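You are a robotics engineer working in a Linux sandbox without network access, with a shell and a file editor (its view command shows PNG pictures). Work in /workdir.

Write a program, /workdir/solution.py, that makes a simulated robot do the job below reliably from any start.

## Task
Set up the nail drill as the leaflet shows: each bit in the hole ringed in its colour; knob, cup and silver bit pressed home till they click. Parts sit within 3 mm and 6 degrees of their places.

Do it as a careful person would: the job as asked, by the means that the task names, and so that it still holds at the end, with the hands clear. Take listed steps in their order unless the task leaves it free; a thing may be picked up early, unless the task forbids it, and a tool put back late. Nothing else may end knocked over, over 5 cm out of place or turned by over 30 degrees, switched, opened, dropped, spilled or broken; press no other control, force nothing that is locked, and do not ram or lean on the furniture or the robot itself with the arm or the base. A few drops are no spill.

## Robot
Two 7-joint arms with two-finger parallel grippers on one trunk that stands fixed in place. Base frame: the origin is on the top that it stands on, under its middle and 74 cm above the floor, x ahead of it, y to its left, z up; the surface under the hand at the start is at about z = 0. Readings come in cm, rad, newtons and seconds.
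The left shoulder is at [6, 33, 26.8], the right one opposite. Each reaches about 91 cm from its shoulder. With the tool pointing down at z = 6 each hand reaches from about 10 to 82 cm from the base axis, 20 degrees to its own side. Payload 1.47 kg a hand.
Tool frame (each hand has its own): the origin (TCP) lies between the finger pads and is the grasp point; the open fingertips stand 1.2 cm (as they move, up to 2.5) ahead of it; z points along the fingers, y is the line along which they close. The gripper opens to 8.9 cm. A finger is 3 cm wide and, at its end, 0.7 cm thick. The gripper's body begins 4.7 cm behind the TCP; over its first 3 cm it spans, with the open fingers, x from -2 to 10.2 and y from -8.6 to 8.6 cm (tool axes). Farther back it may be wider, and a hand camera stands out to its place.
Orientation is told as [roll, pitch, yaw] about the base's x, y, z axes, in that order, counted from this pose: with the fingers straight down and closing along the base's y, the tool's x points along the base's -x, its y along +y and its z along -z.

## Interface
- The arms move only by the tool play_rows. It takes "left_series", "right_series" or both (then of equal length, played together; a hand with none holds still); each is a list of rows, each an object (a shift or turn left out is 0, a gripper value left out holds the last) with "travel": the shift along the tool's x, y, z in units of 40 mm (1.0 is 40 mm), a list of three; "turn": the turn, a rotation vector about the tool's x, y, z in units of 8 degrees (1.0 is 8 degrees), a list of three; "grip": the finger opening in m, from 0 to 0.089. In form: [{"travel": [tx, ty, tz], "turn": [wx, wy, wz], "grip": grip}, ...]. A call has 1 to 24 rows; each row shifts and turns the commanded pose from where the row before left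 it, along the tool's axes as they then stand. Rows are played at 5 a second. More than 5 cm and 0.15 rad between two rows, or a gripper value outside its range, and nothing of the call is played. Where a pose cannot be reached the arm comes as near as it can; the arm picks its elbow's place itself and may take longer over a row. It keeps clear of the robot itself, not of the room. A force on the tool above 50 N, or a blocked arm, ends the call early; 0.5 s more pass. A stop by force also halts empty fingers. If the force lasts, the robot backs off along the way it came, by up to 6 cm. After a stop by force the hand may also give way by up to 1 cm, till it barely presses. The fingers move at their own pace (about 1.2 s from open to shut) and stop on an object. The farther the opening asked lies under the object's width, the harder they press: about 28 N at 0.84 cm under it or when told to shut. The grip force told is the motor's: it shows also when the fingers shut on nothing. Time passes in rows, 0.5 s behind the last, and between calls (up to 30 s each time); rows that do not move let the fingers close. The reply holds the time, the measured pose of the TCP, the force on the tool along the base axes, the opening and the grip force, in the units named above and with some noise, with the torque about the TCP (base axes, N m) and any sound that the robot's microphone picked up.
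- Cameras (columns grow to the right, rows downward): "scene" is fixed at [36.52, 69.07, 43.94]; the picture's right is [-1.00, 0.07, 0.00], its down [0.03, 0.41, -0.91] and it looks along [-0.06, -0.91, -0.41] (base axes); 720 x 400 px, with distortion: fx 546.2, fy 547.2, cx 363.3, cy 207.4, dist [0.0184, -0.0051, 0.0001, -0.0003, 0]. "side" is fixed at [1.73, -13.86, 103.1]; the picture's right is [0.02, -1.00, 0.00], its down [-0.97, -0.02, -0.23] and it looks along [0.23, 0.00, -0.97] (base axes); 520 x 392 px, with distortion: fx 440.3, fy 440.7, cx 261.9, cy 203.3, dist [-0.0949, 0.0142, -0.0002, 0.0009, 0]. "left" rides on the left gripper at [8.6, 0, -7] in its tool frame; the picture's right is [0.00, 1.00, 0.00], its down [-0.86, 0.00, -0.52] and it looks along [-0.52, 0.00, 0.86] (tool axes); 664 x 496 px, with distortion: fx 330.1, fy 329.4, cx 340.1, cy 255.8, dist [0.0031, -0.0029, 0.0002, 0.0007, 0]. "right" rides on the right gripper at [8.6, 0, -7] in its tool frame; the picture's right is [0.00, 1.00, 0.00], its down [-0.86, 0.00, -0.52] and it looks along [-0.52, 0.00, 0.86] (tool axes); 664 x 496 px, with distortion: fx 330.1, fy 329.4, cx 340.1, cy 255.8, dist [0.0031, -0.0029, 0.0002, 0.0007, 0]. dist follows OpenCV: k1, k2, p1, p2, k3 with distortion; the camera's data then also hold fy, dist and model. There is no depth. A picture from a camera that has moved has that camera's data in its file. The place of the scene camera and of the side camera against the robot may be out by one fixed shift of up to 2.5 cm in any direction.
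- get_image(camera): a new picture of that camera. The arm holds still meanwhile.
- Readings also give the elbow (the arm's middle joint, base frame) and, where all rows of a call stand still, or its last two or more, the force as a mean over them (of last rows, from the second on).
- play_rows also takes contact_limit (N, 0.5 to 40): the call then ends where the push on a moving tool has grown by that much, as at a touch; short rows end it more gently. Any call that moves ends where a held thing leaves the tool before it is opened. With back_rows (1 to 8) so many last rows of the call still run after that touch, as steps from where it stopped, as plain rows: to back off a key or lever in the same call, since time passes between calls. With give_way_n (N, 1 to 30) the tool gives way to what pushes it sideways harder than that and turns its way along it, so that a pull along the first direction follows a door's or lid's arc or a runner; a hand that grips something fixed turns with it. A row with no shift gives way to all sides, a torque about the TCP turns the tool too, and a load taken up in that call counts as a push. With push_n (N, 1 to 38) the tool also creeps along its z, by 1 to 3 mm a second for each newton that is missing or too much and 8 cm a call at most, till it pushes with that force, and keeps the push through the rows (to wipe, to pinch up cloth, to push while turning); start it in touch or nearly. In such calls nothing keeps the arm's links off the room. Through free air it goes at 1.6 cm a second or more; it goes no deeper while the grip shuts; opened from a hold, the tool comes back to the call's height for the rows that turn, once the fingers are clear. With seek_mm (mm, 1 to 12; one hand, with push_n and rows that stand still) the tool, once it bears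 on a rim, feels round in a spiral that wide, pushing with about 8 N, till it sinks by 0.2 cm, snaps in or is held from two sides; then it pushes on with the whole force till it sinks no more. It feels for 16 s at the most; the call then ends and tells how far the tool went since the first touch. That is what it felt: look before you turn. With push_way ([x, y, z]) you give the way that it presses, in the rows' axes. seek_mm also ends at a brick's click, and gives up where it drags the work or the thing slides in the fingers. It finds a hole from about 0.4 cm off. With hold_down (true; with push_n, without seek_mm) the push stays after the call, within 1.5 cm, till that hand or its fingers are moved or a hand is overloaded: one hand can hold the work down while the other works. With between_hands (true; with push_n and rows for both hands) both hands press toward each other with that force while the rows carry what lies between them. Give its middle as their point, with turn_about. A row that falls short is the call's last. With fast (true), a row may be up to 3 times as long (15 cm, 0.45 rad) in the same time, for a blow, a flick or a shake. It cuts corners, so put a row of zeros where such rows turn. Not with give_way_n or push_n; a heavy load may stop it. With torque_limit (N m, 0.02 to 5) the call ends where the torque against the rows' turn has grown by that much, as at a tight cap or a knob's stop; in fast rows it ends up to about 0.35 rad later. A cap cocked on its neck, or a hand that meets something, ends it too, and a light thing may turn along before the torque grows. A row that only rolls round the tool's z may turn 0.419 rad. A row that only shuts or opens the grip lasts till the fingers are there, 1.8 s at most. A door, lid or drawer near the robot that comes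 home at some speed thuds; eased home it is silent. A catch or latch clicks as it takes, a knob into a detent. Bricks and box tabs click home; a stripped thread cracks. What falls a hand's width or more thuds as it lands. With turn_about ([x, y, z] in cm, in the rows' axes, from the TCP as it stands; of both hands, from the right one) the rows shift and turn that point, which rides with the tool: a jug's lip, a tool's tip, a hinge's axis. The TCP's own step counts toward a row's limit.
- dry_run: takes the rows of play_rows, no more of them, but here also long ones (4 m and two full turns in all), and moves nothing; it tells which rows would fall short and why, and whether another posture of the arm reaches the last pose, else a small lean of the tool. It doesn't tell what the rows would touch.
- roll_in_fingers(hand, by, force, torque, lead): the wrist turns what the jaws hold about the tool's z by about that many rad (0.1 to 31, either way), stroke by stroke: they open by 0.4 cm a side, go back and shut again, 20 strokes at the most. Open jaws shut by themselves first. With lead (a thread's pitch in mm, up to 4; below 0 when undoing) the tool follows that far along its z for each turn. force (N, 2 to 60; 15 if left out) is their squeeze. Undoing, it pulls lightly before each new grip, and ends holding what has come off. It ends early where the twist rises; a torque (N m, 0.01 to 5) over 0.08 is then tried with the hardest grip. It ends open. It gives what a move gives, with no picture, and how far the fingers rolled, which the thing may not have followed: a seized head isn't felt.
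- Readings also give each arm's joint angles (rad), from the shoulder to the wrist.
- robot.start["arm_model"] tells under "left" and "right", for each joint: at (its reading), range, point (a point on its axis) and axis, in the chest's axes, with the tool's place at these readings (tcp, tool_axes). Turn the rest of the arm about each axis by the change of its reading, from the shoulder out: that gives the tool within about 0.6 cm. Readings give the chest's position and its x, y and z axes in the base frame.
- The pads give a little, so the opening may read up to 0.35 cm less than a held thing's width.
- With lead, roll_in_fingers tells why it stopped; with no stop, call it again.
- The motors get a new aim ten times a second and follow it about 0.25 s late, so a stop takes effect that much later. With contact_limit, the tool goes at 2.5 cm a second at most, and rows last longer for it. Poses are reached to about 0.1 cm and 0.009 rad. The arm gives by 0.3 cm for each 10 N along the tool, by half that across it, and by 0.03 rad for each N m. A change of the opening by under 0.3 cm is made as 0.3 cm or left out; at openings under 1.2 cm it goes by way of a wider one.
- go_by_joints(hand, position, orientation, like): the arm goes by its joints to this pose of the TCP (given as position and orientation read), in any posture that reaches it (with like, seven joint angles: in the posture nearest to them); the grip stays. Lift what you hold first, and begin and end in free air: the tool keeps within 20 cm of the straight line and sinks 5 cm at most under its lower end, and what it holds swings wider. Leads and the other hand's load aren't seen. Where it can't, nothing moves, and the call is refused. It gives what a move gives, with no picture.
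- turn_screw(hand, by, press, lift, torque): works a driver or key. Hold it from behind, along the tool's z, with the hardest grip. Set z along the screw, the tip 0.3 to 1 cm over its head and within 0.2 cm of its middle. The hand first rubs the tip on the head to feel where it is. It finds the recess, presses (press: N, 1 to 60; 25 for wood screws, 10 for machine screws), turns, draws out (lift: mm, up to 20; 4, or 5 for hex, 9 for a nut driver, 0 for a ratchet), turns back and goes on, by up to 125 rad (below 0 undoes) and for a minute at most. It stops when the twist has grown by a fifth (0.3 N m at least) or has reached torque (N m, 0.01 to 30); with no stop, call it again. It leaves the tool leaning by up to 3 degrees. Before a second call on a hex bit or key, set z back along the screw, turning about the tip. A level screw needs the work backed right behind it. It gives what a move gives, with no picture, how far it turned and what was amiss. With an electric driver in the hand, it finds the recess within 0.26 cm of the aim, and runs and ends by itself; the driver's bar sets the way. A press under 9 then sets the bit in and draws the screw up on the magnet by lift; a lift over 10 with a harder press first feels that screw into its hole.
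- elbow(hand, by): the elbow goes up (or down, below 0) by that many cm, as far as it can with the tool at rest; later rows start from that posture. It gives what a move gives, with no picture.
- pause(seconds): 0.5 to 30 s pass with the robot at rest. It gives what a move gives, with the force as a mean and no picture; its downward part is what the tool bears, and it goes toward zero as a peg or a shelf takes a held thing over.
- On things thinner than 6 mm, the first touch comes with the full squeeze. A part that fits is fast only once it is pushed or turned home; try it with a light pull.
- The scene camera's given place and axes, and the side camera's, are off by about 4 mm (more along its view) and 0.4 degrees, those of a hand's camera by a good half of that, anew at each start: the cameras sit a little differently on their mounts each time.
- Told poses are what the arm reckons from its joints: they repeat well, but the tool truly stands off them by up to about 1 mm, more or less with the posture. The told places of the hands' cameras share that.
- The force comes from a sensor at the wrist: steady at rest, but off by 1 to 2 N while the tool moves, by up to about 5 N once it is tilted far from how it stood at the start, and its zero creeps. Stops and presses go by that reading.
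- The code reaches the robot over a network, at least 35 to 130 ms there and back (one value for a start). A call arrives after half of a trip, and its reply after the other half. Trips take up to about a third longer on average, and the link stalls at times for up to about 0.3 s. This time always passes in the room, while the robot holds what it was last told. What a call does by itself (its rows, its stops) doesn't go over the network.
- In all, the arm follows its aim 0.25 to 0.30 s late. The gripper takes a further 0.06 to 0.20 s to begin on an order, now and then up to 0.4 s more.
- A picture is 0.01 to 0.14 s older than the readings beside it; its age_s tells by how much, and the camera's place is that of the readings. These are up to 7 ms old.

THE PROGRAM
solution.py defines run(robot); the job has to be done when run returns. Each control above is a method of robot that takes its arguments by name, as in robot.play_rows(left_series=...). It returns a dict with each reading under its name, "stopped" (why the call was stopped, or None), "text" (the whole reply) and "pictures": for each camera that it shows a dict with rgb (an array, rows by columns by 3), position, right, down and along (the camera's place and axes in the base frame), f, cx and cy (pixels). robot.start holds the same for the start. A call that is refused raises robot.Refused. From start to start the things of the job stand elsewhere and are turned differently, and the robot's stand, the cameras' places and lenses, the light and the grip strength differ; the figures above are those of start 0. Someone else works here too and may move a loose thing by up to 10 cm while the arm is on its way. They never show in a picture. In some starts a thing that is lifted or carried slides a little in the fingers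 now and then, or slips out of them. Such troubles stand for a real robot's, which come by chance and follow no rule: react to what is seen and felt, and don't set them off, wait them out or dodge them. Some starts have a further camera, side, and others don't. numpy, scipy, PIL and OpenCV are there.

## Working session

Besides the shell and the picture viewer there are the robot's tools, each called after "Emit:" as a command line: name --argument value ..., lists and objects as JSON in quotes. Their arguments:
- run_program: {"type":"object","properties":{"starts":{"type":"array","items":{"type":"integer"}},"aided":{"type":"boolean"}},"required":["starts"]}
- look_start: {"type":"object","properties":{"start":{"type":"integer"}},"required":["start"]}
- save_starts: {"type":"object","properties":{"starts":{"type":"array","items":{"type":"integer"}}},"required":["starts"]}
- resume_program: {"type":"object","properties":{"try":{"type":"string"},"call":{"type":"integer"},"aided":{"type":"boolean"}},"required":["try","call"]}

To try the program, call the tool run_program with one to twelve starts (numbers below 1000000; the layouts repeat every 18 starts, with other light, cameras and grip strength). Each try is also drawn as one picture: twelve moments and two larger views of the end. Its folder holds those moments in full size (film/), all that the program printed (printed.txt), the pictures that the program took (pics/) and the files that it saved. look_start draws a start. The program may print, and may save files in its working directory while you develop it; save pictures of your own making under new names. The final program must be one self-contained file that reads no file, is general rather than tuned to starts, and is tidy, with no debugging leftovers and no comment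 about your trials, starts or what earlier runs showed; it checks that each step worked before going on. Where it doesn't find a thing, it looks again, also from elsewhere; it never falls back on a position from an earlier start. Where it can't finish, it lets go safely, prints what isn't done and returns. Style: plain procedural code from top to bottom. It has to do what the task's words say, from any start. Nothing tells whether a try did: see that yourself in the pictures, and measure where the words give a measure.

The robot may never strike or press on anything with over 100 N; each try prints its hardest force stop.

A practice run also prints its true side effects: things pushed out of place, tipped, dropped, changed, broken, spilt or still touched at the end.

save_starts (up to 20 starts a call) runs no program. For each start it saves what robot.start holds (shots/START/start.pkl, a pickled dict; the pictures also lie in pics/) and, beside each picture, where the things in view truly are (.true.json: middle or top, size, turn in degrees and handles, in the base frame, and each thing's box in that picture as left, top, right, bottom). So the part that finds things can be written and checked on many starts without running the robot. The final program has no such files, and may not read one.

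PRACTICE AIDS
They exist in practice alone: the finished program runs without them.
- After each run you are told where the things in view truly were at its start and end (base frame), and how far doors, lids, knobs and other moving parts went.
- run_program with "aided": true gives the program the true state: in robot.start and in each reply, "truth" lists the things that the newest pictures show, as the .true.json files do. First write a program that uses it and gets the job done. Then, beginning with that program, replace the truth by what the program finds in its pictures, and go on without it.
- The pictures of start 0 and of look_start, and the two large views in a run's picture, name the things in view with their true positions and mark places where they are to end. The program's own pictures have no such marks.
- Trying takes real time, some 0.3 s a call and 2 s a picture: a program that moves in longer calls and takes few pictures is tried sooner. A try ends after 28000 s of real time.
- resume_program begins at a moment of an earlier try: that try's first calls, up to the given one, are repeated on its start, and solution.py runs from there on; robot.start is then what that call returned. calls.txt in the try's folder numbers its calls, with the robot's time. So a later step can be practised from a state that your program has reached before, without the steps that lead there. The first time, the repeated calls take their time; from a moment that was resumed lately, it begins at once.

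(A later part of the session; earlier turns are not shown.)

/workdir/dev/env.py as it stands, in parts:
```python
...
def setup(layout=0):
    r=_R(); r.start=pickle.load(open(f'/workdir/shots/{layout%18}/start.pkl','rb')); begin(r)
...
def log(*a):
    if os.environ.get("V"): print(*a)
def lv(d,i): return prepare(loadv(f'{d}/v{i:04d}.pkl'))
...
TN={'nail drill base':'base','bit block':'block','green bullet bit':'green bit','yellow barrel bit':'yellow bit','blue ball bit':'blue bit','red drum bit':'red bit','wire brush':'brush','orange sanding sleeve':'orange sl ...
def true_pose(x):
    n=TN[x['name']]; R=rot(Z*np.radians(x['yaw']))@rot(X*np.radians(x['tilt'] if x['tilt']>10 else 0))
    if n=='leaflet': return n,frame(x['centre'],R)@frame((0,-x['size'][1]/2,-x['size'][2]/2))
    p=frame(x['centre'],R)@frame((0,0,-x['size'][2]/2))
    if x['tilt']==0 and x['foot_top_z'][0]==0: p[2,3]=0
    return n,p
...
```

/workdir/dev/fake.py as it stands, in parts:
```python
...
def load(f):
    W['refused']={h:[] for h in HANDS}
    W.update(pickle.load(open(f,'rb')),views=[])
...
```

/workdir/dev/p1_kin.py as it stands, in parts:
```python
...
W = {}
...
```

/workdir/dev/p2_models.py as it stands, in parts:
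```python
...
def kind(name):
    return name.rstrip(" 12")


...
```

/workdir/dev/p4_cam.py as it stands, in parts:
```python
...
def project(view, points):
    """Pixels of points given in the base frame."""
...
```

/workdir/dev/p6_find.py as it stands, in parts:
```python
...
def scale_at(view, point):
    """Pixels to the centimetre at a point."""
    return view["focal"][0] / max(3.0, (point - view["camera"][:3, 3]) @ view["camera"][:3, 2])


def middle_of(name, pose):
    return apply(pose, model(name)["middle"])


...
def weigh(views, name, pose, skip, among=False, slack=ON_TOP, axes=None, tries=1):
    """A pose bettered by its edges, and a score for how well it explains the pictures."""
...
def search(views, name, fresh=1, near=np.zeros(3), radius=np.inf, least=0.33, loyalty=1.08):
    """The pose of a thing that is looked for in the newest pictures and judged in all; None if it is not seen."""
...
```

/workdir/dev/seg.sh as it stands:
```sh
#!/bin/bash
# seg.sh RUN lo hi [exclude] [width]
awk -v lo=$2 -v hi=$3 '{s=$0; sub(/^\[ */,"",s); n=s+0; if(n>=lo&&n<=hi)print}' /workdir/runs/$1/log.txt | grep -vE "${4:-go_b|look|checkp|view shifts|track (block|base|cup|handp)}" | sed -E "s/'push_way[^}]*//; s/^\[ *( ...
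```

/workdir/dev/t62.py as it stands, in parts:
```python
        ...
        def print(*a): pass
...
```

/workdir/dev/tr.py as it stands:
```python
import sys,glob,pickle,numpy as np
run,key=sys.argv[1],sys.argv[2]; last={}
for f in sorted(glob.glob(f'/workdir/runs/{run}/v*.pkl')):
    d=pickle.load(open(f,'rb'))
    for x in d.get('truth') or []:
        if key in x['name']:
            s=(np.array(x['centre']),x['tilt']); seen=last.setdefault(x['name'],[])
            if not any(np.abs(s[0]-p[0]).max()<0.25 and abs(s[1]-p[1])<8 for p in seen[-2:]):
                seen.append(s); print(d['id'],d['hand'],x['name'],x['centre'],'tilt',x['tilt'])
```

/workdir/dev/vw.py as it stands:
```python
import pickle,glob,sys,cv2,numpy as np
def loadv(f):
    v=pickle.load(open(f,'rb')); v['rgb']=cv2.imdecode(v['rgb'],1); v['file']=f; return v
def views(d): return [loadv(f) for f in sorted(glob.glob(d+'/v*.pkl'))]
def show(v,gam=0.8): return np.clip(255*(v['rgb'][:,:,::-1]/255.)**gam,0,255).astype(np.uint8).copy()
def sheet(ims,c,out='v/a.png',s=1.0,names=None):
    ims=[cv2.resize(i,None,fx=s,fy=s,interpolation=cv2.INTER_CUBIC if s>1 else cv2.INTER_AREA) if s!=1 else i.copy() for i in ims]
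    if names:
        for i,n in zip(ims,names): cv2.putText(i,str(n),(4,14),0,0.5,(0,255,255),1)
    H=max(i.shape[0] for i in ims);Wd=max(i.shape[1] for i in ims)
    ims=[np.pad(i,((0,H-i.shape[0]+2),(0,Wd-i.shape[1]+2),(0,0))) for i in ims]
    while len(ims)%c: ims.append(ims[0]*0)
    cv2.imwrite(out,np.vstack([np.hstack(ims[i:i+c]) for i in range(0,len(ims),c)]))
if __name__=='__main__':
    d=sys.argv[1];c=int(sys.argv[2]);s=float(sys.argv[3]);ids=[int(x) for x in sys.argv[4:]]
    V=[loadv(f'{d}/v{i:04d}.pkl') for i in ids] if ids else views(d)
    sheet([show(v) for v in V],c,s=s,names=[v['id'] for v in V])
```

```bash
cd /workdir && python3 dev/tr.py 029_start42 "red" | tail -8; python3 dev/tr.py 029_start42 "orange" | tail -14;  dev/seg.sh 029_start42 66 120 "go_b|look |track|view shifts|watch cost" 190 | head -50
```

```text
81 left red drum bit [26.8, -10.7, 5.6] tilt 90
106 left red drum bit [31.1, -11.4, 15.3] tilt 172
110 left red drum bit [31.0, -11.2, 11.6] tilt 177
113 left red drum bit [31.1, -11.2, 9.2] tilt 177
118 left red drum bit [31.1, -11.1, 8.3] tilt 180
375 right red drum bit [31.2, -11.6, 8.3] tilt 180
406 right red drum bit [31.5, -11.9, 8.3] tilt 180
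454 right red drum bit [31.7, -12.2, 8.3] tilt 180
315 right orange sanding sleeve [34.0, -14.1, 7.4] tilt 0
375 right orange sanding sleeve [34.1, -14.5, 7.4] tilt 0
375 right orange sanding sleeve [15.7, -28.2, 1.0] tilt 0
399 right orange sanding sleeve [33.8, -14.7, 7.9] tilt 14
406 right orange sanding sleeve [34.0, -14.8, 7.4] tilt 0
406 right orange sanding sleeve [15.7, -28.2, 1.0] tilt 0
454 right orange sanding sleeve [34.2, -15.1, 7.4] tilt 0
490 left orange sanding sleeve [25.2, 8.3, 0.7] tilt 90
490 left orange sanding sleeve [15.7, -28.2, 1.0] tilt 0
498 left orange sanding sleeve [34.1, -18.3, 13.3] tilt 0
499 right orange sanding sleeve [25.2, 8.3, 0.7] tilt 90
502 left orange sanding sleeve [34.0, -18.1, 9.5] tilt 1
505 left orange sanding sleeve [34.0, -18.0, 7.4] tilt 0
506 right orange sanding sleeve [25.2, 8.3, 0.7] tilt 90
66 rings ['green', 'yellow', 'pink', 'blue', 'white', 'red'] [0.15 0.23 0.1  0.02 0.06 0.31] [-1.09  0.15 -0.33 -0.37 -0.02  0.65 -0.76  1.   -0.47  0.49  0.26  0.5 ]
66 plan red bit right 3.7 2.8 [-2.11  0.    3.66] z[ 0.99  0.   -0.14] yaw0.0
67 play r 1  [34.89, -8.79, 19.39] F [0.2, -0.3, 0.1] w 2.77 g 0.0   
69 recheck red bit 0.86 [27.83  7.9   0.6 ] z[-0.47  0.88  0.  ] yaw-152.1 -> [27.88  7.81  0.6 ] z[-0.46  0.89  0.  ] yaw-152.9
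70 play r 1  [26.23, 11.08, 6.05] F [-0.4, -0.2, 0.1] w 2.77 g 0.0   
71 play r 15 {cl: 5} [26.22, 11.07, 2.69] F [-0.2, -0.1, 0.6] w 2.77 g 0.2  STOP row 15
71 pick landing [ 0.01  0.   -0.02]
72 play r 1  [26.22, 11.07, 2.7] F [-0.2, 0.0, 0.5] w 1.2 g 28.2   
73 play r 6  [26.18, 11.06, 7.16] F [0.1, 0.4, -0.4] w 1.2 g 28.3   
75 RES drop red bit 0.96 [ 30.68 -10.34  10.45] z[ 0.12 -0.05  0.99] yaw-88.2
76 play r 1  [30.96, -8.4, 14.19] F [-0.1, 0.3, 0.1] w 2.69 g 0.0   ['heard: thud']
76 TROUBLE dropped on purpose
77 play r 1  [30.97, -8.4, 14.19] F [0.1, 0.3, -0.3] w 0.0 g 22.3   
78 play r 1  [30.97, -8.4, 14.18] F [0.0, 0.5, 0.1] w 2.8 g 0.1   
83 rack red bit []
83 rack blue bit []
83 hunt ['red bit'] [ 40.  -12.    0.5]
86 found red bit 0.38 [30.62 -9.08  5.06] z[-0.88 -0.45  0.16] yaw-62.8
86 plan red bit left 3.5 2.8 [-1.93  0.    4.13] z[ 0.96  0.   -0.29] yaw0.0
88 play l 1  [22.0, 50.01, 37.91] F [-0.1, 0.1, 0.2] w 2.77 g 0.1   
91 recheck red bit 0.54 [30.62 -9.08  5.06] z[-0.88 -0.45  0.16] yaw-62.8 -> [30.99 -9.36  5.06] z[-0.92 -0.37  0.16] yaw-68.0
91 plan red bit left 3.4 2.8 [-1.93  0.    4.13] z[ 0.96  0.   -0.29] yaw0.0
93 recheck red bit 0.56 [30.99 -9.36  5.06] z[-0.92 -0.37  0.16] yaw-67.9 -> [31.2  -9.99  5.07] z[-0.97 -0.18  0.16] yaw-79.6
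93 plan red bit left 3.4 2.8 [-1.93  0.    4.13] z[ 0.96  0.   -0.29] yaw0.0
95 recheck red bit 0.53 [31.2  -9.99  5.07] z[-0.97 -0.18  0.16] yaw-79.3 -> [ 31.22 -10.28   5.07] z[-0.98 -0.08  0.16] yaw-84.8
95 plan red bit left 3.4 2.8 [-1.93  0.    4.13] z[ 0.96  0.   -0.29] yaw0.0
97 recheck red bit 0.52 [ 31.22 -10.28   5.07] z[-0.98 -0.08  0.16] yaw-84.6 -> [ 31.23 -10.29   5.07] z[-0.98 -0.08  0.16] yaw-84.9
98 play l 1  [27.46, -10.58, 10.96] F [-0.4, 0.0, 0.5] w 2.77 g 0.0   
99 play l 15 {cl: 5} [27.48, -10.63, 7.67] F [-0.5, 0.2, 0.8] w 2.77 g 0.0  STOP row 15
99 pick landing [ 0.01 -0.04  0.05]
100 play l 1  [27.46, -10.58, 7.69] F [-0.2, 0.0, 0.4] w 1.15 g 27.9   
101 play l 6  [27.47, -10.64, 12.18] F [-0.4, -0.4, 0.4] w 1.15 g 28.1   
107 part vs seat 0.45 [-0.2  -0.05  5.98] z[0.09 0.03 1.  ] yaw-0.1
108 play l 2  [31.01, -9.03, 14.34] F [-0.3, -0.7, -0.2] w 1.15 g 27.4   
109 play l 7 {cl: 6} [30.97, -9.1, 11.08] F [-0.2, -0.6, -0.1] w 1.15 g 28.3   
111 part vs seat 0.48 [ 0.02 -0.06  2.24] z[0.   0.01 1.  ] yaw-0.0
112 play l 18 {cl: 7} [31.07, -9.12, 8.66] F [-0.2, -0.3, -0.1] w 1.15 g 27.4   
112 inserted to -0.18 short 0.0 of 1.5 [ 0.04  0.07 -0.18] z[-0. -0.  1.] yaw-0.1
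114 part vs seat 0.59 [ 0.02  0.07 -0.2 ] z[ 0. -0.  1.] yaw-0.3
115 play l 1  [31.07, -9.12, 8.68] F [0.0, -0.6, -0.2] w 1.85 g 0.2   
116 play l 1  [31.08, -9.08, 10.04] F [-0.1, -0.4, -0.5] w 1.88 g 0.1   
117 play l 3  [31.04, -9.06, 13.17] F [-0.1, -1.1, 0.2] w 1.85 g 0.0   
119 PLACED red bit 0.47 [-0.12 -0.04 -0.36] z[-0.06  0.03  1.  ] yaw-0.3
119 RES red bit dropped ok 132
119 checkpoint
119 plan blue bit right 1.6 2.7 [-2.33  0.    2.59] z[0.79 0.   0.61] yaw180.0
```

```bash
cd /workdir && cat > dev/drops.py <<'E'
# builds the list of views after drops: (run, call, name, drop place, true pose)
exec(open('/workdir/dev/env.py').read())
import re
out=[]
for d in sys.argv[1:]:
    L=open(d+'/log.txt').read().split('\n'); ev=[]
    for k,l in enumerate(L):
        m=re.match(r'\[ *(\d+).*RES drop ([a-z 12]+?) [\d.]+ \[([-\d. ]+)\]',l)
        if m:
            hi=next(int(x[1:5]) for x in L[k+1:] if 'pick landing' in x or '] RES' in x or 'END' in x)
            ev.append((int(m.group(1)),hi,m.group(2),np.array(m.group(3).split(),float)))
    for lo,hi,name,at in ev:
        n=0
        for f in sorted(glob.glob(d+'/v*.pkl')):
            i=int(f[-8:-4])
            if not lo<i<=hi: continue
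            v=loadv(f)
            T=[(true_pose(x)[1],x) for x in v['truth'] or [] if TN.get(x['name'])==kind(name)]
            T=[t for t in T if all(np.linalg.norm(middle_of(k,p)-t[1]['centre'])>1.2 for k,p in v['at'].items() if k!=name and kind(k)==kind(name))]
            if T and n<5:
                p,x=T[0]; u=project(v,np.array(x['centre']))
                if 15<u[0]<650 and 15<u[1]<420: out.append((d,i,name,at,p,x['centre'],x['tilt'])); n+=1
        print(d[5:],name,n,out[-1][5:] if n else '')
pickle.dump(out,open('/workdir/dev/drops.pkl','wb'))
E
python3 dev/drops.py runs/029*; cat > dev/t65.py <<'E'
exec(open('/workdir/dev/env.py').read())
D=pickle.load(open('/workdir/dev/drops.pkl','rb')); pat=sys.argv[1] if len(sys.argv)>1 else ''
import re
def state(d,i,name,at):
    setup(int(d.split('start')[1])); c=[f for f in sorted(glob.glob(d+'/c*.pkl')) if int(f[-8:-4])<=i][-1]
    W.update(pickle.load(open(c,'rb')),views=[]); v=lv(d,i); W['at']=dict(v['at']); W['at'].pop(name,None); W['in'].pop(name,None); W['last seen'][name]=at; W['mistaken']=[]
    return v
def verdict(name,p,T):
    if p is None: return 'none'
    e=np.linalg.norm(middle_of(name,p)-middle_of(name,T)); c=p[:3,2]@T[:3,2]
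    if name=='hood': return 'ok' if e<0.6 else 'BAD'
    return 'ok' if e<0.45 and c>0.96 else 'REV' if c<-0.7 and e<3.5 else 'off' if e<1.5 else 'BAD'
if __name__=='__main__':
  tot={};last=None
  for d,i,name,at,T,c,tilt in D:
    if not re.search(pat,f'{d[5:]} {name}'): continue
    v=state(d,i,name,at); p=search([v],name); best=max(f[0] for f in W['found'][1:]) if len(W['found'])>1 else 0
    skip=(name,); s=weigh([v],name,T,skip,c[2]>2.9,tries=3)[0]
    r=verdict(name,p,T); tot[r]=tot.get(r,0)+1
    if (d,name)!=last: print(f'\n{d[14:]} {name} z{c[2]} t{tilt}:',end=''); last=d,name
    print(f' | {i} s{scale_at(v,np.array(c)):.0f} {r} {best:.2f}/{s:.2f}',end='',flush=True)
  print('\n',tot)
E
timeout 560 python3 dev/t65.py
```

```text
029_start36 yellow bit 5 ([36.2, -0.3, 0.5], 90)
029_start36 purple sleeve 1 3 ([28.6, -14.6, 5.7], 90)
029_start36 orange sleeve 2 3 ([41.8, -14.4, 0.7], 90)
029_start36 hood 3 ([46.3, 9.9, 2.9], 90)
029_start36 knob 2 ([26.9, -41.5, 0.9], 0)
029_start39 red bit 3 ([44.0, -9.0, 0.6], 90)
029_start39 blue bit 3 ([45.2, 32.0, 0.4], 83)
029_start39 pink bit 4 ([34.8, 39.6, 0.5], 92)
029_start39 orange sleeve 1 5 ([44.0, 21.1, 1.0], 180)
029_start39 hood 5 ([50.5, 31.3, 2.8], 180)
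029_start39 knob 4 ([17.7, 9.2, 1.4], 90)
029_start39 brush 4 ([40.3, 59.7, 0.6], 90)
029_start39 handpiece 3 ([7.6, -6.8, 1.2], 90)
029_start40 block 5 ([32.5, -9.0, 6.5], 3)
029_start40 pink bit 5 ([32.2, -9.8, 6.9], 92)
029_start40 purple sleeve 2 2 ([26.0, -16.3, 5.7], 90)
029_start40 hood 4 ([46.4, -6.3, 2.8], 180)
029_start42 red bit 5 ([26.8, -10.7, 5.6], 90)
029_start42 purple sleeve 1 4 ([33.2, -22.4, 5.2], 167)
029_start42 purple sleeve 2 5 ([29.1, -18.5, 6.0], 0)
029_start42 hood 2 ([47.0, -0.5, 2.8], 0)
029_start42 knob 3 ([24.4, -22.9, 5.9], 0)
029_start42 brush 3 ([26.6, 0.9, 0.6], 90)
029_start45 red bit 2 ([30.4, -9.9, 7.0], 90)
029_start45 green bit 5 ([41.1, 11.7, 0.5], 90)
029_start45 pink bit 4 ([31.4, 3.4, 0.5], 92)
029_start45 white bit 5 ([34.0, 8.6, 0.3], 86)
029_start45 orange sleeve 1 3 ([48.5, -17.7, 0.7], 90)
029_start45 orange sleeve 2 3 ([35.7, -15.7, 6.0], 0)
029_start45 hood 2 ([46.4, 12.1, 3.9], 8)
029_start45 cup 2 ([53.5, -70.5, 1.8], 90)
029_start45 handpiece 5 ([27.5, -20.8, 6.2], 90)
029_start51 orange sleeve 2 3 ([43.9, -5.6, 0.7], 90)
029_start51 hood 5 ([9.2, 3.1, 2.8], 0)
029_start51 cup 2 ([40.9, -21.4, 1.8], 90)
029_start51 handpiece 5 ([38.1, -17.4, 1.2], 90)

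36 yellow bit z0.5 t90: | 178 s16 ok 0.53/0.60 | 180 s16 REV 0.48/0.68 | 183 s14 ok 0.79/0.60 | 186 s16 ok 0.57/0.61 | 188 s16 ok 0.69/0.67
36 purple sleeve 1 z5.7 t90: | 393 s11 off 0.58/0.66 | 399 s19 ok 0.66/0.74 | 406 s19 ok 0.65/0.74
36 orange sleeve 2 z0.7 t90: | 467 s10 ok 0.64/0.63 | 472 s20 ok 0.54/0.54 | 474 s20 REV 0.64/0.59
36 hood z2.9 t90: | 645 s12 ok 0.53/0.61 | 647 s20 ok 0.62/0.70 | 650 s19 ok 0.71/0.73
36 knob z0.9 t0: | 735 s11 ok 0.76/0.71 | 739 s21 ok 0.62/0.58
39 red bit z0.6 t90: | 83 s5 BAD 0.33/0.11 | 88 s11 REV 0.72/0.19 | 91 s21 REV 0.61/0.09
39 blue bit z0.4 t83: | 145 s8 off 0.61/0.56 | 149 s10 BAD 0.47/0.69 | 151 s19 off 0.76/0.28
39 pink bit z0.5 t92: | 264 s9 BAD 0.45/0.13 | 266 s12 REV 0.67/0.16 | 268 s11 REV 0.73/0.14 | 270 s22 BAD 0.34/0.07
39 orange sleeve 1 z1.0 t180: | 353 s12 ok 0.48/0.49 | 356 s19 none 0.26/0.22 | 358 s13 ok 0.37/0.39 | 362 s20 none 0.26/0.18 | 366 s11 ok 0.52/0.45
39 hood z2.8 t180: | 517 s13 ok 0.54/0.65 | 519 s20 BAD 0.39/0.64 | 522 s12 ok 0.85/0.84 | 525 s20 BAD 0.88/0.62 | 532 s19 ok 0.57/0.56
39 knob z1.4 t90: | 610 s11 none 0.24/0.10 | 612 s10 off 0.42/0.15 | 618 s11 REV 0.66/0.14 | 622 s21 none 0.31/0.29
39 brush z0.6 t90: | 663 s11 ok 0.77/0.77 | 665 s17 ok 0.56/0.56 | 667 s10 ok 0.40/0.41 | 669 s20 ok 0.51/0.50
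39 handpiece z1.2 t90: | 756 s8 none 0.26/0.11 | 766 s6 REV 0.42/0.14 | 771 s23 REV 0.43/0.15
40 block z6.5 t3: | 47 s13 none 0.21/0.58 | 49 s13 none 0.22/0.57 | 55 s9 none 0.26/0.49 | 61 s9 none 0.33/0.56 | 67 s14 none 0.19/0.71
40 pink bit z6.9 t92: | 241 s20 BAD 0.37/0.25 | 243 s21 none 0.30/0.26 | 244 s21 none 0.33/0.25 | 246 s22 none 0.30/0.23 | 247 s22 none 0.26/0.21
40 purple sleeve 2 z5.7 t90: | 523 s13 ok 0.62/0.70 | 526 s22 ok 0.68/0.76
40 hood z2.8 t180: | 566 s12 ok 0.71/0.73 | 570 s20 BAD 0.37/0.52 | 574 s15 ok 0.46/0.58 | 578 s19 ok 0.41/0.50
42 red bit z5.6 t90: | 86 s12 BAD 0.34/0.15 | 91 s21 BAD 0.40/0.12 | 93 s21 BAD 0.36/0.14 | 95 s21 BAD 0.36/0.14 | 97 s21 BAD 0.39/0.13
42 purple sleeve 1 z5.2 t167: | 339 s12 REV 0.43/0.47 | 342 s23 none 0.27/0.30 | 344 s11 off 0.37/0.33 | 346 s21 off 0.45/0.68
42 purple sleeve 2 z6.0 t0: | 530 s9 off 0.47/0.50 | 534 s22 off 0.58/0.64 | 536 s22 ok 0.58/0.64 | 540 s20 ok 0.54/0.63 | 545 s20 ok 0.60/0.67
42 hood z2.8 t0: | 586 s12 ok 0.54/0.53 | 590 s20 ok 0.78/0.79
42 knob z5.9 t0: | 634 s12 none 0.32/0.41 | 636 s12 ok 0.59/0.63 | 640 s20 ok 0.57/0.64
42 brush z0.6 t90: | 688 s12 REV 0.43/0.47 | 693 s14 ok 0.73/0.73 | 696 s19 REV 0.46/0.47
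45 red bit z7.0 t90: | 90 s15 REV 0.59/0.18 | 93 s20 none 0.30/0.16
45 green bit z0.5 t90: | 163 s15 ok 0.66/0.64 | 165 s12 ok 0.72/0.72 | 168 s9 ok 0.62/0.63 | 170 s20 REV 0.44/0.57 | 172 s20 REV 0.52/0.52
45 pink bit z0.5 t92: | 347 s13 REV 0.59/0.16 | 349 s18 none 0.32/0.11 | 354 s12 REV 0.77/0.14 | 356 s20 none 0.32/0.08
45 white bit z0.3 t86: | 437 s13 BAD 0.36/0.40 | 439 s15 ok 0.62/0.61 | 447 s20 none 0.31/0.43 | 448 s20 none 0.31/0.41 | 449 s20 REV 0.34/0.41
45 orange sleeve 1 z0.7 t90: | 682 s11 REV 0.70/0.66 | 684 s20 REV 0.70/0.44 | 690 s20 REV 0.57/0.41
45 orange sleeve 2 z6.0 t0: | 781 s14 ok 0.46/0.52 | 784 s22 BAD 0.42/0.53 | 787 s23 none 0.32/0.51
45 hood z3.9 t8: | 853 s14 BAD 0.45/0.56 | 855 s20 BAD 0.39/0.46
45 cup z1.8 t90: | 996 s10 REV 0.81/0.72 | 998 s22 REV 0.72/0.56
45 handpiece z6.2 t90: | 1050 s10 none 0.31/0.15 | 1052 s13 none 0.33/0.30 | 1054 s11 none 0.26/0.30 | 1058 s9 none 0.29/0.30 | 1063 s12 none 0.23/0.04
51 orange sleeve 2 z0.7 t90: | 300 s11 off 0.51/0.65 | 303 s19 ok 0.66/0.68 | 305 s20 off 0.76/0.73
51 hood z2.8 t0: | 376 s7 none 0.15/0.18 | 378 s11 ok 0.61/0.59 | 382 s20 ok 0.86/0.86 | 388 s20 ok 0.68/0.65 | 394 s20 ok 0.88/0.88
51 cup z1.8 t90: | 685 s11 ok 0.60/0.60 | 687 s20 ok 0.61/0.59
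51 handpiece z1.2 t90: | 727 s10 ok 0.59/0.59 | 729 s20 ok 0.53/0.53 | 731 s20 ok 0.41/0.47 | 733 s20 ok 0.53/0.54 | 735 s20 ok 0.41/0.46
 {'ok': 53, 'REV': 23, 'off': 10, 'BAD': 17, 'none': 28}
```

```bash
cd /workdir; wc -l dev/p[0-9]_*.py dev/log.py dev/x6.py; cat dev/build.sh; ls runs; ls dev | tr '\n' ' '
```

```text
   192 dev/p1_kin.py
   178 dev/p2_models.py
   337 dev/p3_plan.py
   106 dev/p4_cam.py
   117 dev/p5_fit.py
   370 dev/p6_find.py
   229 dev/p7_survey.py
   193 dev/p8_work.py
   535 dev/p9_job.py
   115 dev/log.py
    40 dev/x6.py
  2412 total
#!/bin/bash
cd /workdir; cat dev/p[0-9]_*.py dev/log.py $1 > solution.py; python -m pyflakes solution.py 2>/dev/null; python -c "import ast;ast.parse(open('solution.py').read())"
020_start10
020_start11
020_start12
020_start13
020_start17
020_start5
020_start7
020_start8
020_start9
023_start32
023_start33
023_start34
023_start37
023_start41
023_start48
024_start56
024_start57
024_start58
024_start59
024_start62
024_start70
027_start31
027_start32
027_start52
027_start56
027_start62
027_start77
028_start31
029_start36
029_start39
029_start40
029_start42
029_start45
029_start51
ba.py base.py build.sh cache_24.pkl cache_25.pkl cache_26.pkl cache_27.pkl cache_28.pkl cache_29.pkl cache_31.pkl carry.py cs.py drops.pkl drops.py e1.py e2.py e3.py e4.py e5.py e6.py ed.py env.py fake.py ks.py layouts0.pkl lg.sh log.py mont.py p1_kin.py p2_models.py p3_plan.py p4_cam.py p5_fit.py p6_find.py p7_survey.py p8_work.py p9_job.py plot.py prof.py rect.py refusals.pkl res.sh rv.py seg.sh slips.py t1.py t10.py t11.py t12.py t13.py t14.py t15.py t16.py t17.py t18.py t19.py t2.py t20.py t21.py t22.py t23.py t24.py t25.py t26.py t27.py t28.py t29.py t3.py t30.py t31.py t32.py t33.py t34.py t35.py t36.py t37.py t38.py t39.py t4.py t40.py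 t41.py t42.py t43.py t44.py t45.py t46.py t47.py t48.py t49.py t5.py t50.py t51.py t52.py t53.py t54.py t55.py t56.py t57.py t6.py t60.py t61.py t62.py t63.py t64.py t65.py t7.py t8.py t9.py t_ik.py tr.py vw.py x1.py x2.py x3.py x4.py x5.py x6.py 
```

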